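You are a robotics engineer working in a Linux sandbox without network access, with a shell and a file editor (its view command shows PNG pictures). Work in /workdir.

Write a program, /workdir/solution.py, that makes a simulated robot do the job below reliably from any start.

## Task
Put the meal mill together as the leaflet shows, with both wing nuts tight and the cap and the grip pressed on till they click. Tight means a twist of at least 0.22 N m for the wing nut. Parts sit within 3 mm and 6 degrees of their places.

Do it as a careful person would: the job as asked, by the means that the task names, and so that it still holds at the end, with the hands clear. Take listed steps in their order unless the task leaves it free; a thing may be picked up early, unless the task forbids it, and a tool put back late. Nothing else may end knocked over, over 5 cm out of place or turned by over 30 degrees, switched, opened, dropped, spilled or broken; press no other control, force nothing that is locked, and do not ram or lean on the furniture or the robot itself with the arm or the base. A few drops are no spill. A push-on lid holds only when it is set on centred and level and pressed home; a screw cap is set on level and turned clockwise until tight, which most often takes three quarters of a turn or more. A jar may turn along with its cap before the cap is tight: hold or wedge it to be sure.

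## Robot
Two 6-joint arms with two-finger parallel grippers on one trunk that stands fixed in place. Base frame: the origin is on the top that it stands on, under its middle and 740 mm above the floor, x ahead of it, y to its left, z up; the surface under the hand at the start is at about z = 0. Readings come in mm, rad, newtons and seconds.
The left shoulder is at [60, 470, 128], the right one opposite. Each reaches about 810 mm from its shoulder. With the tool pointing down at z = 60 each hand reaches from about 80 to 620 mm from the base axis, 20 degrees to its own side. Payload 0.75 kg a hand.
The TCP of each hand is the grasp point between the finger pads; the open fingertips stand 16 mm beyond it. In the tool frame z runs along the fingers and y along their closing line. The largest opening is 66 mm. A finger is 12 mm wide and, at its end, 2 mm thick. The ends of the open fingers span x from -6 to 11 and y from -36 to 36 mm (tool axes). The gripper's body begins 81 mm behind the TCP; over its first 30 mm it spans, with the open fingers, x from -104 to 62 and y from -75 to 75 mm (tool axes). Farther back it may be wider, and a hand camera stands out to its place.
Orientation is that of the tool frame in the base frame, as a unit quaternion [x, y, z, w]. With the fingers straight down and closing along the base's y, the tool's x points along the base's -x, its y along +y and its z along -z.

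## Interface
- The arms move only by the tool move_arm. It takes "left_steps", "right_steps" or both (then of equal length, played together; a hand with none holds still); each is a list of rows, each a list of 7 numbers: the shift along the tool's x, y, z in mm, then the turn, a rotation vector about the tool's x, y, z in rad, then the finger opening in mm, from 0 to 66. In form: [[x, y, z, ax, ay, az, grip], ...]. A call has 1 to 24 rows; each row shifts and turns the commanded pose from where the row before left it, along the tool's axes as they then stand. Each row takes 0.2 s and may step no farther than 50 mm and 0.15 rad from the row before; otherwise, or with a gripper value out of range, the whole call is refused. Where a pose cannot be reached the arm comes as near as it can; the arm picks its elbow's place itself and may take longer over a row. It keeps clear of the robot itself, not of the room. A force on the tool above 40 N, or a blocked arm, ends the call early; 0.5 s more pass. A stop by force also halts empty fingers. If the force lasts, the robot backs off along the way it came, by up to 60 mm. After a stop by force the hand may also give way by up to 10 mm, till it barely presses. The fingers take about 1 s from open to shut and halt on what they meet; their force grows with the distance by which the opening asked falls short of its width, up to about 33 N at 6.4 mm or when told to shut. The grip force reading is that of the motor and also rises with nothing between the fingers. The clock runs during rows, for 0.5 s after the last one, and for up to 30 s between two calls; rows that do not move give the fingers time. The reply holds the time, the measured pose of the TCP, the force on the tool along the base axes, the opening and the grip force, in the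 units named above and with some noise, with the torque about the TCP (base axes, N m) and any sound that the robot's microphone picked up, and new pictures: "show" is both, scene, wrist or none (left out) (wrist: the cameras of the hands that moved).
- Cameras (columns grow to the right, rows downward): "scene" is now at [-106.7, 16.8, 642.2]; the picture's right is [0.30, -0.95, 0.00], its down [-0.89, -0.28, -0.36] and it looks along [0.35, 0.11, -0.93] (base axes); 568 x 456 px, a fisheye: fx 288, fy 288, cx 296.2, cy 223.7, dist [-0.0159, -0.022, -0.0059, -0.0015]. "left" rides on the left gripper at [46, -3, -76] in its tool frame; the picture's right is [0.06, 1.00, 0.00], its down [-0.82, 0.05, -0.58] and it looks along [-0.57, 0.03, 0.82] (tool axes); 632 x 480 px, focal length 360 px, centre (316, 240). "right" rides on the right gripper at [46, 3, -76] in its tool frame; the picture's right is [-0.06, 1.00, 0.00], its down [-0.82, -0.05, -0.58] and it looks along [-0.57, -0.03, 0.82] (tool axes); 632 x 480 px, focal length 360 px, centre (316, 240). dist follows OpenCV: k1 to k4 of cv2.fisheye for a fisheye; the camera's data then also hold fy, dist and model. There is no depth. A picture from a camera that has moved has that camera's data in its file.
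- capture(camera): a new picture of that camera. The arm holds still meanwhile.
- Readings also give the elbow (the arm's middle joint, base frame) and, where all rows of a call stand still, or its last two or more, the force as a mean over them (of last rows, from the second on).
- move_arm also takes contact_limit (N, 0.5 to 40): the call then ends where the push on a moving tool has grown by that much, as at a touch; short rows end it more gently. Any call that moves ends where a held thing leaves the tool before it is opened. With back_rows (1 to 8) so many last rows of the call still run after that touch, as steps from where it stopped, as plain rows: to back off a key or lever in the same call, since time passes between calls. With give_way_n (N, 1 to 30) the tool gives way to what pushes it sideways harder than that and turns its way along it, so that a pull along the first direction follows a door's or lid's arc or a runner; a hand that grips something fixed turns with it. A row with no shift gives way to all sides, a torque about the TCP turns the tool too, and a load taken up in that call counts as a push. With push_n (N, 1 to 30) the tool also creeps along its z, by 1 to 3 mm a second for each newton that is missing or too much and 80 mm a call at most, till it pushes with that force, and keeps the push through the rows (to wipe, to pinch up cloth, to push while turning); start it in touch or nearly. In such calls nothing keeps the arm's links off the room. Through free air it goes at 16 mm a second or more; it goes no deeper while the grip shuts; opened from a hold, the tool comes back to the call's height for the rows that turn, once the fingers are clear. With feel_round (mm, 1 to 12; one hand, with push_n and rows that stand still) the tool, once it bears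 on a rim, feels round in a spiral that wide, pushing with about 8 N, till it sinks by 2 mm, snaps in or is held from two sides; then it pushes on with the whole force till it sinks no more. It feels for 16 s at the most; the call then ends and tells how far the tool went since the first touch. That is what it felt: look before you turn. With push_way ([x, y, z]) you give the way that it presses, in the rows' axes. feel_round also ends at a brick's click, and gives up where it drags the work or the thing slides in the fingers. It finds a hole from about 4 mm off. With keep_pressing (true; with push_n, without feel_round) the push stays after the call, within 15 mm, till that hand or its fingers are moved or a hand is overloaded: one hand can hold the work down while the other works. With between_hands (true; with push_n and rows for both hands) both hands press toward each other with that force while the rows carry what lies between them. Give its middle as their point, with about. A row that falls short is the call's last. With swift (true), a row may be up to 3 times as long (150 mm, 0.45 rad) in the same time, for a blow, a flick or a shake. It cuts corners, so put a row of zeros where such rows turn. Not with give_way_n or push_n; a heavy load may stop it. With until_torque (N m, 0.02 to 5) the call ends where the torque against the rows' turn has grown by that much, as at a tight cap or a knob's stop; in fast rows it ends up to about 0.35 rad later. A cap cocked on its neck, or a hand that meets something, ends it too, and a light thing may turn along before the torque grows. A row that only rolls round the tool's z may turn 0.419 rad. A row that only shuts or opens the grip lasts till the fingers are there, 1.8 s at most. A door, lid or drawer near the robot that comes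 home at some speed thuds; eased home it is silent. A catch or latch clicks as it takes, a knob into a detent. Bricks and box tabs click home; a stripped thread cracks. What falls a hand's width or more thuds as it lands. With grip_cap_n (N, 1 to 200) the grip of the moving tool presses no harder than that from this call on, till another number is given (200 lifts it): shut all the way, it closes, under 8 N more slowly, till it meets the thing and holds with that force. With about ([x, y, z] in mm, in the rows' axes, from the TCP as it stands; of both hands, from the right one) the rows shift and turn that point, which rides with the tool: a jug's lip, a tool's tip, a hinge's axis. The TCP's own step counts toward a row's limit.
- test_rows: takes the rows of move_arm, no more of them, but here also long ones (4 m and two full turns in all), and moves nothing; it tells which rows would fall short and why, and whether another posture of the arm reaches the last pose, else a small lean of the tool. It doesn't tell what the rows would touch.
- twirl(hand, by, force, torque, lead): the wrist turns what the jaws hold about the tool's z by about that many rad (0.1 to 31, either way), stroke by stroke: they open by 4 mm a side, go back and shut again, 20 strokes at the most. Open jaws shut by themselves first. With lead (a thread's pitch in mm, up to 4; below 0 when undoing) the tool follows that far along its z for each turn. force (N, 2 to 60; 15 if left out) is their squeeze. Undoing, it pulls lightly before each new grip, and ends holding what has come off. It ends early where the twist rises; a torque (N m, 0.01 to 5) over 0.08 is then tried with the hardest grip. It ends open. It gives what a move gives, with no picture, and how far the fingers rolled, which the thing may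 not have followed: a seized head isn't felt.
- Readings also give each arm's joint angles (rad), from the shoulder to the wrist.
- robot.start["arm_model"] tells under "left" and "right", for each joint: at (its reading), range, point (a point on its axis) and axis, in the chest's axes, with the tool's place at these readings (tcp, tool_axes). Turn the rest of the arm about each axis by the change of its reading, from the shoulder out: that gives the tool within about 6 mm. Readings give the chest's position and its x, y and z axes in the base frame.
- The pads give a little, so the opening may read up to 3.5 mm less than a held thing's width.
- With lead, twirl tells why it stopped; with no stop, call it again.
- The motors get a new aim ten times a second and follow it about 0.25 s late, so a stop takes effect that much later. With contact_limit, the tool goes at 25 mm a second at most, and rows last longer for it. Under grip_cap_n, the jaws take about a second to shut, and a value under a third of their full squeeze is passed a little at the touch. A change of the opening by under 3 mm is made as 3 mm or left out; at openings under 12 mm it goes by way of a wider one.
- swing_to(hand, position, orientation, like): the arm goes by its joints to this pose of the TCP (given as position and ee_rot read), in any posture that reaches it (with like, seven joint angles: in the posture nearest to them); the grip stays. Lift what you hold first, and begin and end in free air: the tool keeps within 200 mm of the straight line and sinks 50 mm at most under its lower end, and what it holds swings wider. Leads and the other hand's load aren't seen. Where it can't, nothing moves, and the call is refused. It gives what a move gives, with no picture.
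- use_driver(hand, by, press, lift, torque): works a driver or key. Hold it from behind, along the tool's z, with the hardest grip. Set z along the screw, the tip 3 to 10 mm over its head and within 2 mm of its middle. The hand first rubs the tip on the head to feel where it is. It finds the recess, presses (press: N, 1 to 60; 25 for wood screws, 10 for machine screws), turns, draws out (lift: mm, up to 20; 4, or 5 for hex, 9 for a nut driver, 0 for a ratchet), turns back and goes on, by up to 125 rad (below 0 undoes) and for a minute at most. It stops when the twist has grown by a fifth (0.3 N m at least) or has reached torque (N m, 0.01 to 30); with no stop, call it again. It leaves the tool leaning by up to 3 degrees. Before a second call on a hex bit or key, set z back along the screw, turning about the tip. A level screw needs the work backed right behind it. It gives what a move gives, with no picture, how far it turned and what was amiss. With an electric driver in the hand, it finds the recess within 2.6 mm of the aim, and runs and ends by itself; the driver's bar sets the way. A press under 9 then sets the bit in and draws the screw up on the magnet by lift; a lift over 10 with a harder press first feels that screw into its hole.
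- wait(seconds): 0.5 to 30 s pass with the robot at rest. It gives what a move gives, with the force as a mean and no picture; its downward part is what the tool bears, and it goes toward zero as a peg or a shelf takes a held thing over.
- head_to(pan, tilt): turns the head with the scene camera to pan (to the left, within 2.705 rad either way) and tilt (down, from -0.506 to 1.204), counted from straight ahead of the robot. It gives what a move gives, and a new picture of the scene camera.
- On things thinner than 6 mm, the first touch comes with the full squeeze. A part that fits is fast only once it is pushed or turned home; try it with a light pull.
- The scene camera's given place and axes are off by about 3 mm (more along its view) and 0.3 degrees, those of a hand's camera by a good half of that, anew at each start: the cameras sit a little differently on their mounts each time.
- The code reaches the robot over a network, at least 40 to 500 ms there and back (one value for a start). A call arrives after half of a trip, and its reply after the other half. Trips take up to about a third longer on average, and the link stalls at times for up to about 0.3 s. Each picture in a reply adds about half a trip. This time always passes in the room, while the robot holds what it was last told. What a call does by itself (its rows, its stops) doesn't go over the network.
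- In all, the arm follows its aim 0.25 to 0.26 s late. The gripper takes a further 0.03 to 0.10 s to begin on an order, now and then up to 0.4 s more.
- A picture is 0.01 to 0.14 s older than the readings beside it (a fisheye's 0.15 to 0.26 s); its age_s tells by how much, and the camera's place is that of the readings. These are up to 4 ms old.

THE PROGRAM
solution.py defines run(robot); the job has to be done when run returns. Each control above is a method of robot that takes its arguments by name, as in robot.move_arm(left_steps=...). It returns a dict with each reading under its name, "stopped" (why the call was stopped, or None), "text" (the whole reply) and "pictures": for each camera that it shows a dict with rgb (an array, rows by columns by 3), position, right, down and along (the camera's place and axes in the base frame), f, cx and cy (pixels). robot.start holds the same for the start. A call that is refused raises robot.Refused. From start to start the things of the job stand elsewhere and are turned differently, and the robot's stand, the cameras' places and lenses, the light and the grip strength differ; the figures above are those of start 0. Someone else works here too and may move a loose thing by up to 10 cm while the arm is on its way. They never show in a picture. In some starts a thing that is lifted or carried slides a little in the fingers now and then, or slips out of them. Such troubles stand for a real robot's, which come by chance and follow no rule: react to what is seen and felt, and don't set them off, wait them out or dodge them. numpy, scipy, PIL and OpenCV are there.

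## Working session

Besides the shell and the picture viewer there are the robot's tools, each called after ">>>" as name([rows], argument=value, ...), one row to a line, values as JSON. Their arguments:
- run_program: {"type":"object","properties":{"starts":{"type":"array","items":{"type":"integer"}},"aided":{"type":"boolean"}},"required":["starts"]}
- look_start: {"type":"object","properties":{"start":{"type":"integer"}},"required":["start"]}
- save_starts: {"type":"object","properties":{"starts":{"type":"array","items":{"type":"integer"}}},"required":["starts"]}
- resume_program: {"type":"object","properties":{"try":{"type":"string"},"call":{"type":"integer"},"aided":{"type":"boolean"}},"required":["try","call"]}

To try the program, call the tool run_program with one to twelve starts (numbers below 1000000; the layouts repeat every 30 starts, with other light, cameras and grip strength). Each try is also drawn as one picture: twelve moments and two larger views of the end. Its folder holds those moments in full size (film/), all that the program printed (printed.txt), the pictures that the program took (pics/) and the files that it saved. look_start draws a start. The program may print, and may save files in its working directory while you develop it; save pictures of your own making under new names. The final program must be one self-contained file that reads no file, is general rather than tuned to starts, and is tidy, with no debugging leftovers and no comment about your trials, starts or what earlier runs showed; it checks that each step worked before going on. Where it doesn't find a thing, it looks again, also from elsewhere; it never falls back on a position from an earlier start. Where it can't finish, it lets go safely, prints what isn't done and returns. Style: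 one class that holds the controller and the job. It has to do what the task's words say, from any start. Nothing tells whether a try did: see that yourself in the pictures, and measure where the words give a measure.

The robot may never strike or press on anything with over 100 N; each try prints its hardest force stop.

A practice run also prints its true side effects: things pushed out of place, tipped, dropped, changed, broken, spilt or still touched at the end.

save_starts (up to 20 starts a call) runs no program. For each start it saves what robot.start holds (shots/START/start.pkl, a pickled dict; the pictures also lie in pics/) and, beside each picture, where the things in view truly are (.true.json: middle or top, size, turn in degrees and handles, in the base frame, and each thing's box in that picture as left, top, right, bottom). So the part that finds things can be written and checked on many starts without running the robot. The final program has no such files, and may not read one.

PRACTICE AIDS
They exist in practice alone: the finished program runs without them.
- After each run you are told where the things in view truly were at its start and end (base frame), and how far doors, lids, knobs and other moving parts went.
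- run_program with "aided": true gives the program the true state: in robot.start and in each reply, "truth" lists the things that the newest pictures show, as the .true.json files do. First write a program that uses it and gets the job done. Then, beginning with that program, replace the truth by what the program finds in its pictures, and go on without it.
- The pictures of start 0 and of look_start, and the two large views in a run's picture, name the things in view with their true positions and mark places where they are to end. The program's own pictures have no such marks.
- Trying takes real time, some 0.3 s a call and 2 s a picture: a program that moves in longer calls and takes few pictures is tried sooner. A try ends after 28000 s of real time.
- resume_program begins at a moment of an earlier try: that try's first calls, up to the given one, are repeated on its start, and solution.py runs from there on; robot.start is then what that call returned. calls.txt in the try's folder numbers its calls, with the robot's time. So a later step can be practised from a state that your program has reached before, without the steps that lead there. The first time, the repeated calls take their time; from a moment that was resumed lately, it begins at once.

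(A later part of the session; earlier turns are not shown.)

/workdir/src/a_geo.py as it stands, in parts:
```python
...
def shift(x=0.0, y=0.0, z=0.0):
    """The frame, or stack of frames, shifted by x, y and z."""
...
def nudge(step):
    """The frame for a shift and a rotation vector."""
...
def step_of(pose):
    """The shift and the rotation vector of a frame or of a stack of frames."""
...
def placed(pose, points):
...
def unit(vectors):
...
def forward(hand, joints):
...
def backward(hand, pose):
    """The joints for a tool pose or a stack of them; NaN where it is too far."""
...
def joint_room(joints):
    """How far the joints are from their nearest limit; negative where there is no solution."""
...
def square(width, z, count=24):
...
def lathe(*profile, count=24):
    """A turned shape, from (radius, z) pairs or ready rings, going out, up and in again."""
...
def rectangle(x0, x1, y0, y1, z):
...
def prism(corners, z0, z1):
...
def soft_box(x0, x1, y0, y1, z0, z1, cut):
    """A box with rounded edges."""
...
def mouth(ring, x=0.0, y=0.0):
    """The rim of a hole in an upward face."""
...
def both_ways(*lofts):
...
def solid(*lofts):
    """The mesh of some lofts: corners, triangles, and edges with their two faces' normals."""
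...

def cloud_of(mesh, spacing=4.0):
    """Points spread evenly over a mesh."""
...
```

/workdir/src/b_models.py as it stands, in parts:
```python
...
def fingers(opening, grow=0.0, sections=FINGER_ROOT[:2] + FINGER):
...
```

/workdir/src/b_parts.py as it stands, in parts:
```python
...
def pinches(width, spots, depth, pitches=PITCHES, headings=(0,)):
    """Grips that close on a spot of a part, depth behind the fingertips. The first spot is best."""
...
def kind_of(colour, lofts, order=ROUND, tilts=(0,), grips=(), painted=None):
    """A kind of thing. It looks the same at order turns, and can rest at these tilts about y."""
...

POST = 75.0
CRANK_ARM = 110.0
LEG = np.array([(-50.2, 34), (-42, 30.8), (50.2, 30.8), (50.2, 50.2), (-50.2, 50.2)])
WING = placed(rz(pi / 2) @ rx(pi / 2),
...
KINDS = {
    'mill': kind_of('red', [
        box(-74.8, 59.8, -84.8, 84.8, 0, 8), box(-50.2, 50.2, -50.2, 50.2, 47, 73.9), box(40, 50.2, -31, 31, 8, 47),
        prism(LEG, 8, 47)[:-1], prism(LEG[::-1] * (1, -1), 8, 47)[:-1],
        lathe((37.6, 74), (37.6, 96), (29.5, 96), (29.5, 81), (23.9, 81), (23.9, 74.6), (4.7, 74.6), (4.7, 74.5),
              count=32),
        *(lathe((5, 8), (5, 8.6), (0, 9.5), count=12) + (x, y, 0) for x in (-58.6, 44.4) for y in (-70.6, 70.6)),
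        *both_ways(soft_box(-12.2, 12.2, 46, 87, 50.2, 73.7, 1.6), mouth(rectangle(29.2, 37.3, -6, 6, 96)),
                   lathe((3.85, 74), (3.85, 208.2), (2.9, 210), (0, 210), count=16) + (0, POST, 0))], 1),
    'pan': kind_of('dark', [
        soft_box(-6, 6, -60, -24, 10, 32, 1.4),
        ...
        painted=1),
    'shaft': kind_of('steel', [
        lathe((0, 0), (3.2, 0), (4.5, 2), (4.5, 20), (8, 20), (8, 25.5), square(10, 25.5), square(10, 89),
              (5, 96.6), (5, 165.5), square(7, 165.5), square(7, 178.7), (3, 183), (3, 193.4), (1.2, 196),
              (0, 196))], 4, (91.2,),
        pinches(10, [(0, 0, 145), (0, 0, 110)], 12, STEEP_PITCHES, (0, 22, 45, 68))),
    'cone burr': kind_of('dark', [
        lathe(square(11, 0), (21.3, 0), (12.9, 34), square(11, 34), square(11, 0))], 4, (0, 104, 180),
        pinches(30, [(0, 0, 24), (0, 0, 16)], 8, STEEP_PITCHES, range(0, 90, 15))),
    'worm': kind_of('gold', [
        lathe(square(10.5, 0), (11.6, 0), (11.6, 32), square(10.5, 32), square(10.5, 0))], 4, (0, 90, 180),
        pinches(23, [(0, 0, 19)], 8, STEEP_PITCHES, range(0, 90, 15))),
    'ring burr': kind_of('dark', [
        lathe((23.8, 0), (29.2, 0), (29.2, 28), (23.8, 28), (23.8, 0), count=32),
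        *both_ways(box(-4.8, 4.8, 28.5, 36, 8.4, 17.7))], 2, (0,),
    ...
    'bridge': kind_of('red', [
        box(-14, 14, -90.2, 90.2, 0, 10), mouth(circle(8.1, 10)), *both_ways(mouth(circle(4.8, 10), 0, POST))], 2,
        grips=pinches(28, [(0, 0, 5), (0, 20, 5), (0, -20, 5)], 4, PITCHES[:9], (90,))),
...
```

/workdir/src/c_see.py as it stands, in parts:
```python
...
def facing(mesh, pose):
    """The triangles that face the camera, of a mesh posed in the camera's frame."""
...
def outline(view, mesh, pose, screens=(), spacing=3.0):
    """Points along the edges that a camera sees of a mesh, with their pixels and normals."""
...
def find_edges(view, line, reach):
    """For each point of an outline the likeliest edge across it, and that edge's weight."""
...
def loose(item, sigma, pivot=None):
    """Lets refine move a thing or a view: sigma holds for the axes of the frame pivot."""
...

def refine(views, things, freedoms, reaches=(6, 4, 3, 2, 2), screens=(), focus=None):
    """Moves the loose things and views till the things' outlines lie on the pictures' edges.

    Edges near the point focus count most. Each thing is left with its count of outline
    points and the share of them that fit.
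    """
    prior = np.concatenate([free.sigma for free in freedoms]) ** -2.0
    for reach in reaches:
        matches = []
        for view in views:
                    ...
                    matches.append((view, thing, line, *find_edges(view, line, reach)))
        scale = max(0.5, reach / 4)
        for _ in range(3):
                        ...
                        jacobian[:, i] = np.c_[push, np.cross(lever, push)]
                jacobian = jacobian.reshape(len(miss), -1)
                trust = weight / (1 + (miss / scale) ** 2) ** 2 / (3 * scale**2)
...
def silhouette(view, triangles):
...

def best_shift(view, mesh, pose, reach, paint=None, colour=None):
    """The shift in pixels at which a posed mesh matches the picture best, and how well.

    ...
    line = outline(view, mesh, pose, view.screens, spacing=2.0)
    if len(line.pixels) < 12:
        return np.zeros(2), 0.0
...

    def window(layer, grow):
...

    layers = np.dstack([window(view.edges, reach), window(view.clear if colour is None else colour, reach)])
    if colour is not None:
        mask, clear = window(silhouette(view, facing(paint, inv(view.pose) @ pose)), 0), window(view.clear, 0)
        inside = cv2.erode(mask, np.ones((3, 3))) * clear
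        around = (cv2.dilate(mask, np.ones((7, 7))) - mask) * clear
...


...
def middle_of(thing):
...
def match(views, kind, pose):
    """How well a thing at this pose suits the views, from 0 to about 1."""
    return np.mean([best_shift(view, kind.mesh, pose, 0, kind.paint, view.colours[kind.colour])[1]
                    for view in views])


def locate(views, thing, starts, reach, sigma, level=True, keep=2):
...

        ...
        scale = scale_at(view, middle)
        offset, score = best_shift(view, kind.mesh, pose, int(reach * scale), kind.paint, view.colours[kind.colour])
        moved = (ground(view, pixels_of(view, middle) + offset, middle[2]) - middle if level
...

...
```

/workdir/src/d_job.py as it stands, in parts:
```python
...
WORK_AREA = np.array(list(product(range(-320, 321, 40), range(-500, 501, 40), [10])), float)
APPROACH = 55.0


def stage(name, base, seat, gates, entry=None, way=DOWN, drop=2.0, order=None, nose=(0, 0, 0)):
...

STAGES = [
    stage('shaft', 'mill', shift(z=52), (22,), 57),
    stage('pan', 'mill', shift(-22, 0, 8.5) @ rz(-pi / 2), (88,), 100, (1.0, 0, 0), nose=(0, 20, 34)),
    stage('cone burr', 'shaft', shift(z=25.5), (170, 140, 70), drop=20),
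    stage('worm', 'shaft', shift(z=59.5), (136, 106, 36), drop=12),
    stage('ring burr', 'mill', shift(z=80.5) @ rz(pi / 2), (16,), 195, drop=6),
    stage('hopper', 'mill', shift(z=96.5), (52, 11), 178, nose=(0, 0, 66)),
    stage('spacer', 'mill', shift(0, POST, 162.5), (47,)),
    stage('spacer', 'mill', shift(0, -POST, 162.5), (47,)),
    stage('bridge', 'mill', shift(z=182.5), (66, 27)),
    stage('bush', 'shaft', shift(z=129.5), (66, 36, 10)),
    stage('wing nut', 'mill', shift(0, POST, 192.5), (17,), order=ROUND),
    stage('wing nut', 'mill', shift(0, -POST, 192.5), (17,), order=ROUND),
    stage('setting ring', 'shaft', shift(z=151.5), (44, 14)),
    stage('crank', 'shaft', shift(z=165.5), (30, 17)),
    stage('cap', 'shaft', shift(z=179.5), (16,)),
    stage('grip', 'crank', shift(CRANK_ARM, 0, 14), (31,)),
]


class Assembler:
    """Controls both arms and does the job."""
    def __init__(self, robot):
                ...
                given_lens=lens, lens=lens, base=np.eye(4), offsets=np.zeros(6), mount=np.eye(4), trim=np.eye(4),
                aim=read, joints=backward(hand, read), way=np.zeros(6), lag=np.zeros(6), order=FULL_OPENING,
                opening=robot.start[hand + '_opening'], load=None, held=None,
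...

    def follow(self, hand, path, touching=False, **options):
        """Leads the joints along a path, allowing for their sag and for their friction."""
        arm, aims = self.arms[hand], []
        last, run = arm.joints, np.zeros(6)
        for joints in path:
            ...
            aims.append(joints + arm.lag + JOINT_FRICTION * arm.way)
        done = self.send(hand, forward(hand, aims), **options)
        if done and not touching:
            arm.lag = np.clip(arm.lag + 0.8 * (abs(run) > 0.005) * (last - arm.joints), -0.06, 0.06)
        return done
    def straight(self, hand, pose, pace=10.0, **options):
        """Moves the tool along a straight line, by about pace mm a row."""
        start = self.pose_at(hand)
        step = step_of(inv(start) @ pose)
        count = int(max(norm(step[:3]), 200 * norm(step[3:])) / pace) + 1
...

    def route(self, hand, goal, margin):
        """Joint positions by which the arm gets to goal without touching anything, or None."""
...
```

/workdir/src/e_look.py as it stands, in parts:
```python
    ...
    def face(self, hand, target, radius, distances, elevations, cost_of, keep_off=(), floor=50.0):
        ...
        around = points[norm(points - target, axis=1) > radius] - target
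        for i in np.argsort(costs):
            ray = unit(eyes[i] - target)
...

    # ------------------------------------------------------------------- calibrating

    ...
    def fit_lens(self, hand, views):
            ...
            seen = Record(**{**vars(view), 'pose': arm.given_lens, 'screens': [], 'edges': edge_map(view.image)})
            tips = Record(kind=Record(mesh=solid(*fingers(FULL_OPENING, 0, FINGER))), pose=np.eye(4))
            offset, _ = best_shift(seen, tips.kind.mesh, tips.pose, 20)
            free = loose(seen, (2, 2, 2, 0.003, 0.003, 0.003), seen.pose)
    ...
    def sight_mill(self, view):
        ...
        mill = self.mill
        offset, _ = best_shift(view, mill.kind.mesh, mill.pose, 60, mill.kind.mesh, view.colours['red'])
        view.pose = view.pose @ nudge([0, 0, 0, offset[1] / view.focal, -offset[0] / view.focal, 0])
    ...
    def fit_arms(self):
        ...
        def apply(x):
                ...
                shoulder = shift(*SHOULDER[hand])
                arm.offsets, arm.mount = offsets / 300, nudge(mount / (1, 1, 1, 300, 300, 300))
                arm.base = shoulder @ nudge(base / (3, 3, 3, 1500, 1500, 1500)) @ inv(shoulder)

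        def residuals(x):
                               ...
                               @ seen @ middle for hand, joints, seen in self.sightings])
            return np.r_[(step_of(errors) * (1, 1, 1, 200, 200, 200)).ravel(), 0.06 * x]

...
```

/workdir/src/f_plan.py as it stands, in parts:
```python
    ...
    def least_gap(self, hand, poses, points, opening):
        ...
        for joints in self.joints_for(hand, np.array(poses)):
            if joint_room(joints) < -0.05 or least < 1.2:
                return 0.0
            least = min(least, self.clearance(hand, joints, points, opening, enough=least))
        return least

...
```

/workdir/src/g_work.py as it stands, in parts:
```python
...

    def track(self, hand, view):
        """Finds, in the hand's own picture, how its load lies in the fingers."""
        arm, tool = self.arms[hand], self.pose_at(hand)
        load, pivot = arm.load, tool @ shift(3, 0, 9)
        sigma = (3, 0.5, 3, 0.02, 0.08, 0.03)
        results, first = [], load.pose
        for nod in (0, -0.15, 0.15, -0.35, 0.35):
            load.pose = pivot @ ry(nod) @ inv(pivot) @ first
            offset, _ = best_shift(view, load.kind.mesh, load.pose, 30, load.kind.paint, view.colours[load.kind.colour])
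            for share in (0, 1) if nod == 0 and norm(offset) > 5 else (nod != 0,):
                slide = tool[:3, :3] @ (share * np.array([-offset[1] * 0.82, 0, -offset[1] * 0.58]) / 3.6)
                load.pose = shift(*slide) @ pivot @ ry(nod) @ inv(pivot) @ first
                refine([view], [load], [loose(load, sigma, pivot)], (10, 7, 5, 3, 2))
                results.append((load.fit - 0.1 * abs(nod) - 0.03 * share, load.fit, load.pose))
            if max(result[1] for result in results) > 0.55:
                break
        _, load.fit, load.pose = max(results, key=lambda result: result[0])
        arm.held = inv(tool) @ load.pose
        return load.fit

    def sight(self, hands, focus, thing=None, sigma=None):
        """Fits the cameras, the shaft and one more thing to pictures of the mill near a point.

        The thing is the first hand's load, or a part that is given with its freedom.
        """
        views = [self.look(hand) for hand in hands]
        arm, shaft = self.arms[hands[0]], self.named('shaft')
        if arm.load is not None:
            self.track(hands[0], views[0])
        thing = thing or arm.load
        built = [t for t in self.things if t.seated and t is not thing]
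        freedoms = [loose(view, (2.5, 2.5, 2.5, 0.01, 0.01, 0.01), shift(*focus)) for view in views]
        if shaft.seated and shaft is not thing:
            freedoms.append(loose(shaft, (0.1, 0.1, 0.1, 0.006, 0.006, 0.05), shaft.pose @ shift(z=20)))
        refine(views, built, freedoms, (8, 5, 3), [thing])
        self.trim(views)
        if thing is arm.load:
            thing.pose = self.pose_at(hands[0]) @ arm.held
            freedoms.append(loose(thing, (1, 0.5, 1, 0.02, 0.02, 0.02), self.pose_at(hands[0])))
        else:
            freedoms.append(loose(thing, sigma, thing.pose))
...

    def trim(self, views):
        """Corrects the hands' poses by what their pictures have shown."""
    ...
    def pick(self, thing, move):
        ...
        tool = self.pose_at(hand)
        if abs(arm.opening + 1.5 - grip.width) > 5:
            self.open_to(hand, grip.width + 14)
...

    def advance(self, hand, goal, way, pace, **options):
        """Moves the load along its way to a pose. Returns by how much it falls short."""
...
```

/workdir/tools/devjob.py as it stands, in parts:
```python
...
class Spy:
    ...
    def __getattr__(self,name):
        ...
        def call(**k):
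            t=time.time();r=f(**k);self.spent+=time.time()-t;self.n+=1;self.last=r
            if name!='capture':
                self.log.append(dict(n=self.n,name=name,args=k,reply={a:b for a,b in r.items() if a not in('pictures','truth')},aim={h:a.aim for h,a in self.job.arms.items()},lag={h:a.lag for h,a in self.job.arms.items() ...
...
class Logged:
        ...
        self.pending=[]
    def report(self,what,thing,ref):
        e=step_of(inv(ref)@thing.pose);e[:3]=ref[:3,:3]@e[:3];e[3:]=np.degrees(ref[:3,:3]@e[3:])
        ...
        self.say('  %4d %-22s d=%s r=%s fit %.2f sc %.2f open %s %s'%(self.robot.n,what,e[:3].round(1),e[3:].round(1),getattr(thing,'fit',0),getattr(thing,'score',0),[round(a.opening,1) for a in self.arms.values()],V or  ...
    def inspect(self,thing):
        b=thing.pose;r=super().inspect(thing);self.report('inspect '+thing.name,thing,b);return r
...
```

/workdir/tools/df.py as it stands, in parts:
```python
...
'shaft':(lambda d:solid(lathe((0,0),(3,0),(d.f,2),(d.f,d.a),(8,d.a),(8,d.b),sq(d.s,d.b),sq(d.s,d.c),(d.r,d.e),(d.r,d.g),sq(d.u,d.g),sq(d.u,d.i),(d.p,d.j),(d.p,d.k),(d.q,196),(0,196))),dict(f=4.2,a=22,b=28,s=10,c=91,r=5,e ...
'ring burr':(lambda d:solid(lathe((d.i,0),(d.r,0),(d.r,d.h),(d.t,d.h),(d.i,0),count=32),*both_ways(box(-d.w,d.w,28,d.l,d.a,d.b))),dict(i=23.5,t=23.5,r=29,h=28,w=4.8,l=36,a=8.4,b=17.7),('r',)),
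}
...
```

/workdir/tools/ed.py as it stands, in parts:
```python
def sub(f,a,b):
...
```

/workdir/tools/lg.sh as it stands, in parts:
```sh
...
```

View /workdir/view/a.png

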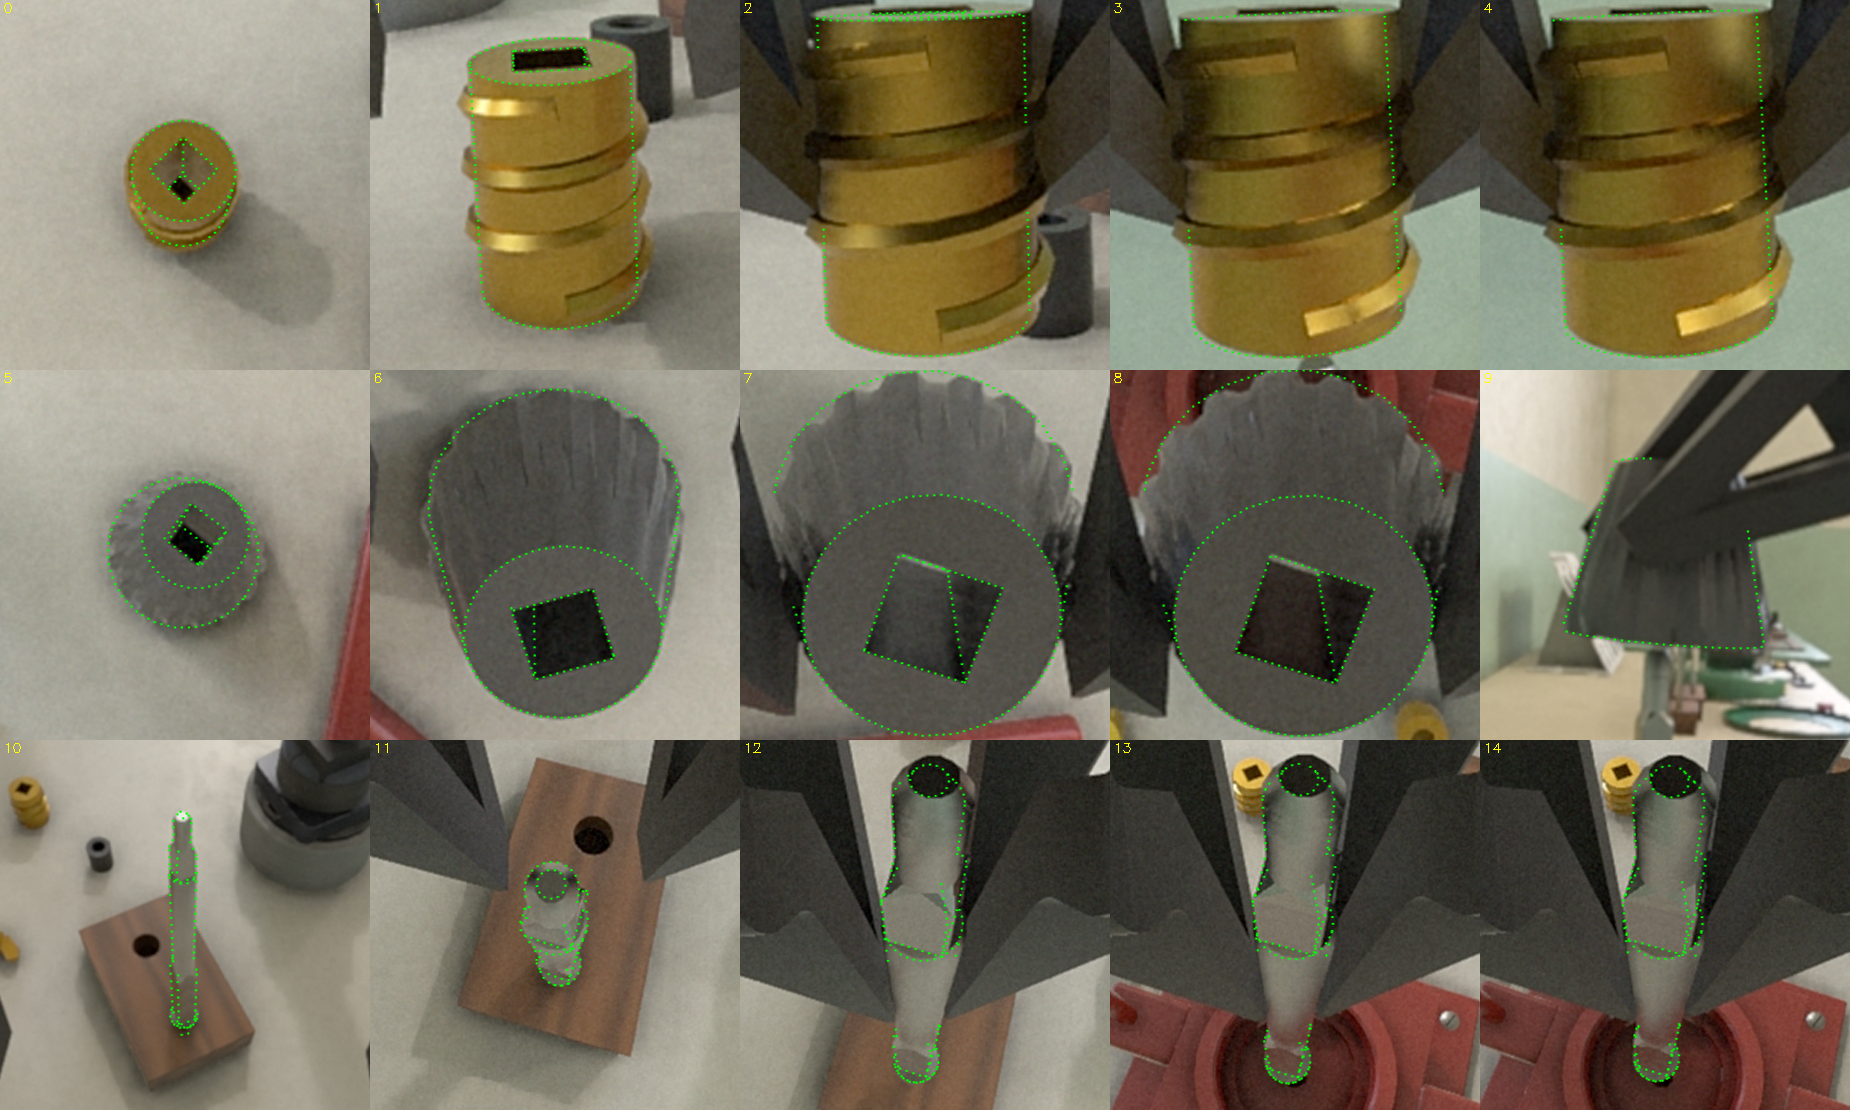

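```bash
cd /workdir/tools && python - <<'E'
from ed import *
sub('b_parts',"POST = 75.0","POST = 74.0")
sub('b_parts',"[(-50.2, 34), (-42, 30.8), (50.2, 30.8), (50.2, 50.2), (-50.2, 50.2)]","[(-49.6, 33.6), (-41.6, 30.6), (49.6, 30.6), (49.6, 49.6), (-49.6, 49.6)]")
cut('b_parts',"    'mill': kind_of","    'pan':","""    'mill': kind_of('red', [
        box(-73.8, 58.8, -83.6, 83.6, 0.4, 8), box(-49.6, 49.6, -49.6, 49.6, 46.8, 73.4),
        box(40, 49.6, -31, 31, 8, 46.8), prism(LEG, 8, 46.8)[:-1], prism(LEG[::-1] * (1, -1), 8, 46.8)[:-1],
        lathe((37, 73.4), (37, 95.2), (29.1, 95.2), (29.1, 80.1), (23.6, 80.1), (23.6, 74.2), (4.6, 74.2),
              (4.6, 74.1), count=32),
        *(lathe((5, 8), (5, 8.6), (0, 9.5), count=12) + (x, y, 0) for x in (-57.9, 43.7) for y in (-69.6, 69.6)),
        *both_ways(soft_box(-12.4, 12.4, 46, 86.1, 49.2, 72.4, 1.6), mouth(rectangle(28.8, 36.7, -6, 6, 95.2)),
                   lathe((3.85, 73), (3.85, 206.1), (2.9, 207.9), (0, 207.9), count=16) + (0, POST, 0))], 1),
""")
cut('b_parts',"    'shaft': kind_of","    'ring burr':","""    'shaft': kind_of('steel', [
        lathe((0, 0), (2.8, 0), (4, 2), (4, 22), (8, 22), (8, 27.5), square(10, 27.5), square(10, 91),
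              (5, 96.6), (5, 166), square(7.1, 166), square(7.1, 178.2), (2.9, 184), (2.9, 193.2), (1.5, 196),
              (0, 196))], 4, (91.2,),
        pinches(10, [(0, 0, 135), (0, 0, 110)], 12, STEEP_PITCHES, (0, 22, 45, 68))),
    'cone burr': kind_of('dark', [
        lathe(square(10.7, 0), (20.9, 0), (12.7, 34), square(10.7, 34), square(10.7, 0))], 4, (0, 104, 180),
        pinches(34, [(0, 0, 24), (0, 0, 16)], 8, STEEP_PITCHES, range(0, 90, 15))),
    'worm': kind_of('gold', [
        lathe(square(10.4, 0), (10.9, 0), (10.9, 32), square(10.4, 32), square(10.4, 0))], 4, (0, 90, 180),
        pinches(23, [(0, 0, 19)], 8, STEEP_PITCHES, range(0, 90, 15))),
""")
sub('b_parts',"lathe((23.8, 0), (29.2, 0), (29.2, 28), (23.8, 28), (23.8, 0), count=32)","lathe((23.5, 0), (28.9, 0), (28.9, 28), (23.5, 28), (23.5, 0), count=32)")
sub('b_parts',"box(-14, 14, -90.2, 90.2, 0, 10)","box(-14, 14, -90, 90, 0, 10)")
sub('a_geo','def cloud_of','''def joined(things):
    """Some things as one, with the pose of the first."""
    parts = [(inv(things[0].pose) @ thing.pose, thing.kind.mesh) for thing in things]
    starts = np.cumsum([0] + [len(mesh.corners) for _, mesh in parts])
    columns = zip(*((placed(pose, mesh.corners), mesh.triangles + start, mesh.edges + start,
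                     mesh.normals @ pose[:3, :3].T, mesh.sharp) for (pose, mesh), start in zip(parts, starts)))
    mesh = Record(**dict(zip(('corners', 'triangles', 'edges', 'normals', 'sharp'), map(np.concatenate, columns))))
    return Record(kind=Record(mesh=mesh, paint=None, colour=None), pose=things[0].pose)


def cloud_of''')
# refine with a template pass
sub('c_see',"screens=(), focus=None):","screens=(), focus=None, search=0):")
sub('c_see',"""    Edges near the point focus count most. Each thing is left with its count of outline
    points and the share of them that fit.
""","""    Edges near the point focus count most. With search, each outline is first sought as a
    whole within so many pixels. Each thing is left with its count of outline points and
    the share of them that fit.
""")
cut('c_see',"    for reach in reaches:\n        matches","        scale = max(0.5","""    for whole, reach in [(True, search)] * (search > 0) + [(False, reach) for reach in reaches]:
        matches = []
        for view in views:
            faces = [(t, facing(t.kind.mesh, inv(view.pose) @ t.pose)) for t in (*things, *screens)]
            for thing in things:
                covers = [f for t, f in faces if t is not thing]
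                line = outline(view, thing.kind.mesh, thing.pose, [*view.screens, *covers])
                if whole:
                    offset, score = best_shift(view, thing.kind, thing.pose, reach, covers)
                    matches.append((view, thing, line, line.pixels + offset, np.full(len(line.pixels), score)))
                elif len(line.points):
                    matches.append((view, thing, line, *find_edges(view, line, reach)))
""")
sub('c_see',"jacobian = jacobian.reshape(len(miss), -1)","jacobian = jacobian.reshape(len(miss), len(prior))")
cut('c_see',"def best_shift","    if len(line.pixels) < 12",'''def best_shift(view, kind, pose, reach, covers=()):
    """The shift in pixels at which a thing at this pose matches the picture best, and how well.

    The match counts the edges and, for a kind that has a colour, how that fills it.
    """
    line = outline(view, kind.mesh, pose, [*view.screens, *covers], spacing=2.0)
''')
cut('c_see',"    layers = np.dstack([window(view.edges","        inside = cv2.erode","""    layers = np.dstack([window(view.edges, reach), window(view.colours.get(kind.colour, view.clear), reach)])
    if kind.colour:
        mask, clear = window(silhouette(view, facing(kind.paint, inv(view.pose) @ pose)), 0), window(view.clear, 0)
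""")
sub('c_see',"""    return np.mean([best_shift(view, kind.mesh, pose, 0, kind.paint, view.colours[kind.colour])[1]
                    for view in views])""","    return np.mean([best_shift(view, kind, pose, 0)[1] for view in views])")
sub('c_see',"best_shift(view, kind.mesh, pose, int(reach * scale), kind.paint, view.colours[kind.colour])","best_shift(view, kind, pose, int(reach * scale))")
sub('e_look',"Record(kind=Record(mesh=solid(*fingers(FULL_OPENING, 0, FINGER))), pose=np.eye(4))","Record(kind=Record(mesh=solid(*fingers(FULL_OPENING, 0, FINGER)), colour=None), pose=np.eye(4))")
sub('e_look',"best_shift(seen, tips.kind.mesh, tips.pose, 20)","best_shift(seen, tips.kind, tips.pose, 20)")
sub('e_look',"best_shift(view, mill.kind.mesh, mill.pose, 60, mill.kind.mesh, view.colours['red'])","best_shift(view, mill.kind, mill.pose, 60)")
sub('e_look',"(1, 1, 1, 200, 200, 200)).ravel(), 0.06 * x]","(1, 1, 1, 120, 120, 120)).ravel(), 0.06 * x]")
sub('e_look',"arm.offsets, arm.mount = offsets / 300, nudge(mount / (1, 1, 1, 300, 300, 300))","arm.offsets, arm.mount = offsets / 150, nudge(mount / (3, 3, 3, 1000, 1000, 1000))")
sub('e_look',"base / (3, 3, 3, 1500, 1500, 1500)","base / (5, 5, 5, 1500, 1500, 1500)")
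cut('e_look',"        for i in np.argsort(costs):","    # ------------------------------------------------------------------- calibrating","""        tries = 3
        for i in np.argsort(costs):
            ray = unit(eyes[i] - target)
            ahead = around[(around @ ray > 0) & (around @ ray < norm(eyes[i] - target))]
            if (tries and norm(np.cross(ahead, ray), axis=1).min(initial=99) > 9
                    and self.clearance(hand, choices[i], points, FULL_OPENING, floor, 22) >= 22
                    and self.allowed(hand, choices[i])):
                arm.order, tries = FULL_OPENING, tries - 1
                if self.travel(hand, choices[i]):
                    return True
        return False

""")
sub('d_job',"    def route(self",'''    def allowed(self, hand, joints):
        """Whether the robot lets the hand come this near to the foot of its own arm."""
        pose = forward(hand, joints)
        if norm((placed(pose, HAND_CLOUD) - SHOULDER[hand])[:, :2], axis=1).min() > 135:
            return True
        row = [*map(float, step_of(inv(self.arms[hand].aim) @ pose)), 40.0]
        return 'body' not in self.robot.test_rows(**{hand + '_steps': [row]})['text']

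    def route(self''')
sub('f_plan',"""            if joint_room(joints) < -0.05 or least < 1.2:
                return 0.0
            least = min(least, self.clearance(hand, joints, points, opening, enough=least))
""","""            if joint_room(joints) < -0.05:
                return 0.0
            least = min(least, self.clearance(hand, joints, points, opening, enough=least))
            if least < 1.2 or not self.allowed(hand, joints):
                return 0.0
""")
# continuing moves start from the last goal
sub('d_job','''    def follow(self, hand, path, touching=False, **options):
        """Leads the joints along a path, allowing for their sag and for their friction."""
        arm, aims = self.arms[hand], []
        last, run = arm.joints, np.zeros(6)''','''    def follow(self, hand, path, touching=False, onward=False, **options):
        """Leads the joints along a path, allowing for their sag and for their friction.

        An onward path begins where the last one was to end, so a push is kept up.
        """
        arm, aims = self.arms[hand], []
        last, run = arm.goal if onward else arm.joints, np.zeros(6)''')
sub('d_job',"        done = self.send(hand, forward(hand, aims), **options)\n","        done = self.send(hand, forward(hand, aims), **options)\n        arm.goal = last if done else arm.joints\n")
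sub('d_job',"        start = self.pose_at(hand)\n        step","        start = self.pose_at(hand, self.arms[hand].goal if options.get('onward') else None)\n        step")
sub('d_job',"joints=backward(hand, read), way","joints=backward(hand, read), goal=None, way")
cut('d_job',"STAGES = [","class Assembler","""STAGES = [
    stage('shaft', 'mill', shift(z=52), (22,), 57, nose=(0, 0, 38)),
    stage('pan', 'mill', shift(-22, 0, 8.5) @ rz(-pi / 2), (88,), 100, (1.0, 0, 0), nose=(0, 45, 34)),
    stage('cone burr', 'shaft', shift(z=28), (168, 138, 68), drop=20),
    stage('worm', 'shaft', shift(z=62), (134, 104, 34), drop=12),
    stage('ring burr', 'mill', shift(z=80) @ rz(pi / 2), (15,), 195, drop=6),
    stage('hopper', 'mill', shift(z=96), (51, 12), 178, nose=(0, 0, 66)),
    stage('spacer', 'mill', shift(0, POST, 162), (46,)),
    stage('spacer', 'mill', shift(0, -POST, 162), (46,)),
    stage('bridge', 'mill', shift(z=182), (66, 26)),
    stage('bush', 'shaft', shift(z=130), (66, 36, 10)),
    stage('wing nut', 'mill', shift(0, POST, 192), (16,), order=ROUND),
    stage('wing nut', 'mill', shift(0, -POST, 192), (16,), order=ROUND),
    stage('setting ring', 'shaft', shift(z=152), (44, 14)),
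    stage('crank', 'shaft', shift(z=166), (30, 17)),
    stage('cap', 'shaft', shift(z=180), (16,)),
    stage('grip', 'crank', shift(CRANK_ARM, 0, 14), (31,)),
]


""")
cut('g_work',"    def track(self","    def trim(self",'''    def track(self, hand, view):
        """Finds, in the hand's own picture, how its load lies in the fingers."""
        arm, tool = self.arms[hand], self.pose_at(hand)
        load, pivot = arm.load, tool @ shift(3, 0, 9)
        results, first = [], load.pose
        for nod, search in ((0, 0), (0, 30), (-0.2, 30), (0.2, 30), (-0.45, 30), (0.45, 30)):
            load.pose = pivot @ ry(nod) @ inv(pivot) @ first
            refine([view], [load], [loose(load, (1.5, 0.5, 1.5, 0.02, 0.06, 0.03), pivot)], (7, 5, 3, 2), search=search)
            results.append((load.fit - 0.1 * abs(nod) - 0.001 * search, load.fit, load.pose))
            if max(result[1] for result in results) > 0.55:
                break
        _, load.fit, load.pose = max(results, key=lambda result: result[0])
        arm.held = inv(tool) @ load.pose
        return load.fit

    def sight(self, hands, focus, thing=None, sigma=None):
        """Fits the cameras, the shaft and one more thing to pictures of the mill near a point.

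        The thing is the first hand's load, or a part that is given with its freedom.
        """
        views = [self.look(hand) for hand in hands]
        arm = self.arms[hands[0]]
        if arm.load is not None:
            self.track(hands[0], views[0])
        thing = thing or arm.load
        built = [t for t in self.things if t.seated and t is not thing]
        turning = [t for t in built if t.name in TURNING]
        turning.sort(key=lambda t: t.name != 'shaft')
        groups = [joined(g) for g in ([t for t in built if t.name not in TURNING], turning) if g]
        items, results = [*views, *groups, thing], []
        first, lean = [item.pose for item in items], 0.003 if self.named('bush').seated else 0.02
        for search in (0, 18):
            for item, pose in zip(items, first):
                item.pose = pose
            freedoms = [loose(view, (2, 2, 2, 0.008, 0.008, 0.008), shift(*focus)) for view in views]
            freedoms += [loose(g, (0.1, 0.1, 0.1, lean, lean, 0.05), g.pose @ shift(z=15)) for g in groups[1:]]
            refine(views, groups, freedoms, (7, 5, 3), [thing], search=search)
            if thing is arm.load:
                thing.pose = views[0].pose @ inv(arm.lens) @ arm.held
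            freedoms.append(loose(thing, sigma or (2, 2, 2, 0.02, 0.02, 0.02), shift(*middle_of(thing))))
            refine(views, [*groups, thing], freedoms, (6, 4, 3, 2, 2), focus=focus, search=search)
            merit = sum(t.fit for t in (*groups, thing)) - 0.002 * search
            results.append((merit, thing.fit, [item.pose for item in items]))
        _, thing.fit, poses = max(results, key=lambda result: result[0])
        for item, pose in zip(items, poses):
            item.pose = pose
        for part in turning[::-1]:
            part.pose = groups[1].pose @ inv(turning[0].pose) @ part.pose
        self.trim(views)
        if thing is arm.load:
            arm.held = inv(self.pose_at(hands[0])) @ thing.pose
        return views

''')
sub('d_job',"APPROACH = 55.0\n","APPROACH = 55.0\nTURNING = ('shaft', 'cone burr', 'worm', 'setting ring', 'crank', 'cap', 'grip')\n")
cut('g_work',"    def advance(self","    def report(self",'''    def advance(self, hand, goal, way):
        """Moves the load along its way to a pose, a little at a time. Returns by how much it falls short."""
        arm = self.arms[hand]
        distance = (goal - arm.load.pose)[:3, 3] @ way
        for ahead in np.linspace(distance, 0, int(abs(distance) / 16) + 2)[1:]:
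            target = shift(*(-ahead * way)) @ goal
            self.straight(hand, target @ inv(arm.held), 2.5, touching=True, onward=True)
            if arm.load is None or (target - arm.load.pose)[:3, 3] @ way > 5.5:
                break
        return (goal - arm.load.pose)[:3, 3] @ way

    def insert(self, step, move):
        """Brings the load to its seat and lets go of it there."""
        hand, arm, way = move.hand, self.arms[move.hand], self.way_of(step)
        thing = arm.load

        def before_seat(distance):
            return self.seat_of(step) @ shift(*(-distance * step.seat[:3, :3].T @ step.way)) @ move.goal

        def tool_for(distance):
            return before_seat(distance) @ inv(arm.held)

        if not self.travel(hand, self.joints_for(hand, shift(z=30 * way[0]) @ tool_for(step.entry))):
            return False
        self.straight(hand, tool_for(step.entry))
        hands = [hand]
        target = placed(before_seat(step.gates[0]), step.nose)
        if self.watch(hand, target, [tool_for(d) for d in (step.gates[0], 0)] + [tool_for(0) @ shift(z=-40)]):
            hands.append(OTHER[hand])
        if step.entry > step.gates[0] + 40:
            self.sight(hands, middle_of(thing))
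            self.report('entry', thing, before_seat(step.entry))
        self.straight(hand, tool_for(step.gates[0] + 7))
        for number, gate in enumerate(step.gates):
            for attempt in range(4):
                if number == 0 or attempt:
                    self.report('unsighted', thing, before_seat(gate + 7))
                    self.sight(hands, placed(before_seat(gate), step.nose))
                    self.report('sighted', thing, before_seat(gate + 7))
                    miss = self.settle(hand, tool_for(gate + 3), way, 4.0)
                    self.report('settled %.2f' % miss, thing, before_seat(gate + 3))
                short = self.advance(hand, before_seat(max(gate - 8, move.drop)), way)
                self.report('gate %d short %.1f' % (gate, short), thing, before_seat(max(gate - 8, move.drop)))
                if short < 4:
                    break
                self.straight(hand, shift(*(-7 * way)) @ self.pose_at(hand), 3, touching=True)
            else:
                return False
        short = self.advance(hand, before_seat(move.drop or -4), way)
        self.report('seat short %.1f' % short, thing, before_seat(0))
        if step.name == 'wing nut':
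            return False
        self.release(hand, move.grip.width)
        thing.pose, thing.seated = before_seat(0), True
        self.sight(hands, middle_of(thing), thing, (1, 1, 3, 0.02, 0.02, 0.1))
        self.report('seated', thing, before_seat(0))
        return True

''')
sub('g_work',"abs(arm.opening + 1.5 - grip.width) > 5","abs(arm.opening + 1.5 - grip.width) > 3 + grip.width / 8")
sub('tools/devjob.py',"            if name!='capture':","            if name not in('capture','test_rows'):")
sub('tools/devjob.py',"self.n+=1;self.last=r","self.n+=1;self.last=r\n            if r.get('truth'): self.truth=r['truth']")
sub('tools/devjob.py',"    def inspect(self,thing):","""    def true(self,names):
        T=getattr(self.robot,'truth',None)
        if isinstance(T,dict): T=T['things']
        if isinstance(T,list): self.say('      TRUE',' ; '.join('%s %s y%d t%d'%(t['name'],np.round(t['centre']).astype(int),t['yaw'],t['tilt']) for t in T if NAME.get(t['name'],t['name']) in names and t['centre'][2]>24))
    def insert(self,step,move):
        r=super().insert(step,move);self.true((step.name,'shaft'));return r
    def inspect(self,thing):""")
E
cd ..; echo '{"last":11}' > cfg.json; python -c "
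import sys;sys.path[:0]=['tools']
from devjob import *"
```

```text
(no output)
```

>>> run_program(starts=[0], aided=true)

```text
start 0: the program ran to its end; ended at 757 s after 356 calls; force stops 0; side effects: quern hopper is still touched; picture: runs/020_start0/film.png
truly, at the start (base frame, mm): meal pan middle [182.0, -166.0, 17.0], turned -11.0 degrees; mill shaft middle [110.0, 101.0, 104.0], turned -65.0 degrees; cone burr middle [290.0, -228.0, 17.0], turned 63.0 degrees; ring burr middle [52.0, -144.0, 14.0], turned -121.0 degrees; feed worm middle [246.0, -434.0, 16.0], turned 166.0 degrees; hopper middle [395.0, 190.0, 33.0], turned -90.0 degrees; spacer middle [325.0, 68.0, 10.0], turned 69.0 degrees; spacer middle [267.0, 361.0, 22.0], turned 140.0 degrees; bridge middle [547.0, -212.0, 17.0], turned -71.0 degrees; bush middle [209.0, 371.0, 23.0], turned -16.0 degrees; setting ring middle [350.0, -308.0, 7.0], turned -178.0 degrees; crank middle [522.0, -38.0, 23.0], turned 129.0 degrees; wing nut middle [158.0, 282.0, 8.0], turned -94.0 degrees; wing nut middle [356.0, 435.0, 8.0], turned 10.0 degrees; crank grip middle [335.0, 342.0, 15.0], turned -82.0 degrees; shaft cap middle [152.0, -295.0, 10.0], turned 66.0 degrees
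truly, at the end (base frame, mm): meal pan middle [321.0, -31.0, 25.0], turned -90.0 degrees; mill shaft middle [340.0, -30.0, 150.0], turned -88.0 degrees; cone burr middle [340.0, -30.0, 97.0], turned 91.0 degrees; ring burr middle [340.0, -30.0, 94.0], turned 90.0 degrees; feed worm middle [340.0, -30.0, 130.0], turned -87.0 degrees; hopper middle [345.0, -32.0, 188.0], turned -90.0 degrees; spacer middle [325.0, 68.0, 10.0], turned 69.0 degrees; spacer middle [267.0, 361.0, 22.0], turned 140.0 degrees; bridge middle [547.0, -212.0, 17.0], turned -71.0 degrees; bush middle [209.0, 371.0, 23.0], turned -16.0 degrees; setting ring middle [350.0, -308.0, 7.0], turned -178.0 degrees; crank middle [522.0, -38.0, 23.0], turned 129.0 degrees; wing nut middle [158.0, 282.0, 8.0], turned -94.0 degrees; wing nut middle [356.0, 435.0, 8.0], turned 10.0 degrees; crank grip middle [335.0, 342.0, 15.0], turned -82.0 degrees; shaft cap middle [152.0, -295.0, 10.0], turned 66.0 degrees
```

```bash
cd /workdir && tools/lg.sh 020 misfit 120 | grep -v "^STAGE\| grasp d"
```

```text
misfit 18 [0.32 0.36 0.33 0.18 0.15 0.14]
views 28
CHECKPOINT 0 call 73 real 145 (robot 137) clock 203
 76 inspect shaft d=[0.3 0 0.1] r=[0 0 4.1] fit 0.63 [76]
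 plan shaft right pitch 12 final True moves 1 drop 0 to [0 0 -0] 0.0s
 82 pre-grasp d=[1.1 0.9 0.7] r=[0 0 -2.7] fit 0.51 [82]
 87 in hand d=[2.2 1.9 -0.7] r=[0.3 -0.3 -2.6] fit 0.57 [87]
 91 unsighted d=[0 -0.8 -0.2] r=[-0.1 0 0.1] fit 0.57 
 93 sighted d=[0 -3 -0.7] r=[-0.2 0 0.6] fit 0.62 [92, 93]
 96 settled 0.58 d=[0.2 -0.7 1.2] r=[-0.1 -0.1 -0] fit 0.62 
 97 gate 22 short 0.5 d=[-0.6 1.2 0.5] r=[0.3 0.3 -0.1] fit 0.62 
 99 seat short 4.3 d=[0.2 1.4 0.3] r=[0.8 0 0] fit 0.62 
 103 seated d=[-0.1 0.6 0.2] r=[0.2 0 -0.1] fit 0.63 [102, 103]
 TRUE mill shaft [340 -30 150] y-91 t0
CHECKPOINT 1 call 103 real 199 (robot 189) clock 267
 106 inspect pan d=[2.3 0.6 -0.5] r=[0 0.1 0.8] fit 0.59 [106]
 plan pan right pitch -15 final True moves 1 drop 0 to [0 0 0] 0.6s
 111 pre-grasp d=[-0.2 -0.5 -0.6] r=[0 0 0.5] fit 0.46 [111]
 116 in hand d=[1.3 0.7 -1.2] r=[-1.3 0.1 0.3] fit 0.62 [116]
 121 unsighted d=[0.6 0.4 -0.6] r=[0.1 -0.1 -0.1] fit 0.62 
 122 sighted d=[3.1 -0.3 -0.7] r=[-0.6 -0.3 -0.1] fit 0.59 [122]
 127 settled 0.41 d=[0 0.2 0.3] r=[0 0 -0.1] fit 0.59 
 128 gate 88 short -0.7 d=[0.7 0.3 0.3] r=[0 0 -0.1] fit 0.59 
 134 seat short 2.9 d=[1.1 -0.5 -0.6] r=[0 0.1 0.2] fit 0.59 
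 137 seated d=[0.4 0.1 -1.4] r=[0.4 0.1 0.1] fit 0.74 [137]
 TRUE meal pan [321 -31 25] y-90 t0 ; mill shaft [340 -30 150] y-91 t0
CHECKPOINT 2 call 137 real 274 (robot 261) clock 348
 140 inspect cone burr d=[2.1 0.8 -0.2] r=[0 0 0.7] fit 0.51 [140]
 plan cone burr right pitch 50 final True moves 1 drop 3 to [0 0 0] 1.5s
 144 pre-grasp d=[0.7 -0.1 -1.3] r=[0 0.1 -0.3] fit 0.55 [144]
 149 in hand d=[0.5 -0.2 0] r=[0 0.4 -0.3] fit 0.46 [149]
 154 unsighted d=[-0.8 0.8 -7.1] r=[-0.9 0.7 0] fit 0.46 
 156 sighted d=[-4.6 0.7 -10] r=[-0.6 7.3 0.2] fit 0.40 [155, 156]
 159 settled 0.51 d=[-0.4 0.4 -0.8] r=[0.1 0 -0] fit 0.40 
 160 gate 168 short 1.8 d=[0.5 0 1.8] r=[0.4 -0.2 0.1] fit 0.40 
 162 gate 138 short 14.1 d=[3.4 0.5 14.1] r=[1 -1.5 0.4] fit 0.40 
 163 unsighted d=[4 -0.5 4.2] r=[0.3 -1.7 0.4] fit 0.40 
 165 sighted d=[3 -0.5 1.1] r=[0.4 -11.4 0.1] fit 0.62 [164, 165]
 170 settled 0.39 d=[0.2 -0.1 0.3] r=[-0.2 0.3 0] fit 0.62 
 171 gate 138 short -1.3 d=[2.2 -2 -1.3] r=[-0.2 -0.4 -0.4] fit 0.62 
 176 gate 68 short 4.2 d=[1.5 0.8 4.2] r=[0.5 -0.5 0.3] fit 0.62 
 177 unsighted d=[1.4 0.3 -6] r=[0.2 -0.5 0.4] fit 0.62 
 179 sighted d=[1 0.1 -7.4] r=[0.7 -0.2 -0.7] fit 0.59 [178, 179]
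 184 settled 0.66 d=[-0.6 -0.4 -1.2] r=[-0.2 0 -0.1] fit 0.59 
 185 gate 68 short 1.0 d=[1.3 0.9 1] r=[0.1 0 -0.1] fit 0.59 
 189 seat short 1.2 d=[2 -0.7 4.5] r=[0.1 -0.2 -0.4] fit 0.59 
 193 seated d=[0.1 -0.2 -0.9] r=[-0.1 0.1 -1.8] fit 0.65 [192, 193]
 TRUE mill shaft [340 -30 150] y-90 t0 ; cone burr [341 -30 97] y90 t0
CHECKPOINT 3 call 193 real 395 (robot 377) clock 467
 198 inspect worm d=[2.9 0.9 0.2] r=[0 0 -89.7] fit 0.74 [198]
 plan worm right pitch 40 final True moves 1 drop 0 to [0 0 0] 10.9s
 234 pre-grasp d=[0.7 1 -1.4] r=[0 0 -0.3] fit 0.59 [234]
 239 in hand d=[1.7 -0.3 0.1] r=[-1.3 -0.1 0.3] fit 0.57 [239]
 244 unsighted d=[2.2 0.9 -2.1] r=[-0.4 0.1 -0.1] fit 0.57 
 246 sighted d=[2.3 -0.7 -3.7] r=[-0.1 1.1 -0.9] fit 0.65 [245, 246]
 248 settled 0.52 d=[0.4 0.3 -0.1] r=[0 0.2 -0] fit 0.65 
 249 gate 134 short -0.2 d=[1.7 -0.7 -0.2] r=[-0.2 -0.3 -0.4] fit 0.65 
 251 gate 104 short -0.6 d=[0.9 -1.2 -0.6] r=[0.1 0 -0.2] fit 0.65 
 256 gate 34 short 2.5 d=[2.3 -1.2 2.5] r=[0.6 -0.5 -0.6] fit 0.65 
 259 seat short 4.0 d=[1.6 -0.2 -0] r=[0.7 -0.6 -0.4] fit 0.65 
 263 seated d=[0.3 0.2 -1.3] r=[0.3 -0.2 -2] fit 0.51 [262, 263]
 TRUE mill shaft [340 -30 150] y-88 t0 ; feed worm [340 -30 130] y-87 t0
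CHECKPOINT 4 call 263 real 482 (robot 462) clock 567
 266 inspect ring burr d=[2.8 0.4 -1.7] r=[0 0 -179.5] fit 0.62 [266]
 plan ring burr right pitch 54 final True moves 1 drop 6 to [0 0 0] 7.8s
 286 pre-grasp d=[-1.4 0.1 -0] r=[0 0 -0.7] fit 0.71 [286]
 291 in hand d=[6.2 -1.3 -1] r=[-2.7 -7.9 0.4] fit 0.36 [291]
 296 entry d=[6.2 2.2 -4.9] r=[2.2 -10.8 -1.7] fit 0.52 [296]
 297 unsighted d=[1.8 0.6 -0.3] r=[0 0.1 0] fit 0.52 
 298 sighted d=[3.3 0.2 -1.9] r=[0 -0.3 -0.9] fit 0.73 [298]
 299 settled 0.24 d=[-0.1 0.3 0.3] r=[0.2 0 0] fit 0.73 
 300 gate 15 short 0.7 d=[0.6 0.3 0.7] r=[0.2 0 -0.1] fit 0.73 
 301 seat short -0.0 d=[0.8 0.6 6] r=[0.2 0 -0.1] fit 0.73 
 304 seated d=[-0.3 0.3 -0.7] r=[-0.1 -0.3 0.3] fit 0.76 [304]
 TRUE mill shaft [340 -30 150] y-88 t0 ; ring burr [340 -30 94] y90 t0
CHECKPOINT 5 call 304 real 544 (robot 520) clock 636
 308 inspect hopper d=[0.7 2.2 -1.9] r=[0.1 0 0.6] fit 0.41 [308]
 plan hopper left pitch 0 final True moves 1 drop 0 to [0 0 0] 0.0s
 312 pre-grasp d=[0.4 0.4 -0.3] r=[0.1 0 -0.1] fit 0.41 [312]
 317 in hand d=[-0.9 0.8 -0.6] r=[2.3 0.2 -0.7] fit 0.34 [317]
 323 entry d=[3.7 0.6 -1.2] r=[0.1 0.9 0.1] fit 0.41 [322, 323]
 324 unsighted d=[0.9 -1.8 -2.1] r=[0.3 0.4 -0] fit 0.41 
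 326 sighted d=[-0.2 -3 -1.4] r=[0.1 0.2 0] fit 0.39 [325, 326]
 331 settled 0.41 d=[0.3 0.3 0.8] r=[0 -0.1 -0.1] fit 0.39 
 332 gate 51 short 6.9 d=[2 -1.3 6.9] r=[-0.5 -0.8 -0] fit 0.39 
 333 unsighted d=[0.7 -0.4 -2.8] r=[-0.1 -0.7 0.1] fit 0.39 
 335 sighted d=[2.7 -0.1 -1.8] r=[1.3 -1.7 2] fit 0.49 [334, 335]
 340 settled 1.38 d=[1.2 0.5 -1.5] r=[0.1 -0.1 -0.2] fit 0.49 
 341 gate 51 short 9.0 d=[3.4 -2.2 9] r=[-0.7 -0.7 -0.1] fit 0.49 
 342 unsighted d=[2.6 -2.2 0.6] r=[-0.6 -0.6 -0.2] fit 0.49 
 344 sighted d=[5.2 -2 0.8] r=[0.8 -1.5 1.4] fit 0.52 [343, 344]
 346 settled 0.53 d=[0.3 0 1.1] r=[-0.1 0 0.2] fit 0.52 
 347 gate 51 short 8.5 d=[2.5 -2.6 8.5] r=[-0.4 -0.8 -0.1] fit 0.52 
 348 unsighted d=[3.1 -2.4 1.1] r=[-0.2 -0.9 -0.1] fit 0.52 
 350 sighted d=[4.8 -2.6 1.5] r=[0.8 -1.9 0.8] fit 0.51 [349, 350]
 354 settled 0.37 d=[0.2 -0.3 0.5] r=[0 0.1 -0.1] fit 0.51 
 355 gate 51 short 8.6 d=[2.6 -3 8.6] r=[-1 -0.8 -0.1] fit 0.51 
 TRUE mill shaft [340 -30 150] y-88 t0 ; hopper [345 -32 187] y-90 t3
FAILED
CHECKPOINT end call 356 real 671 (robot 637) clock 757
```

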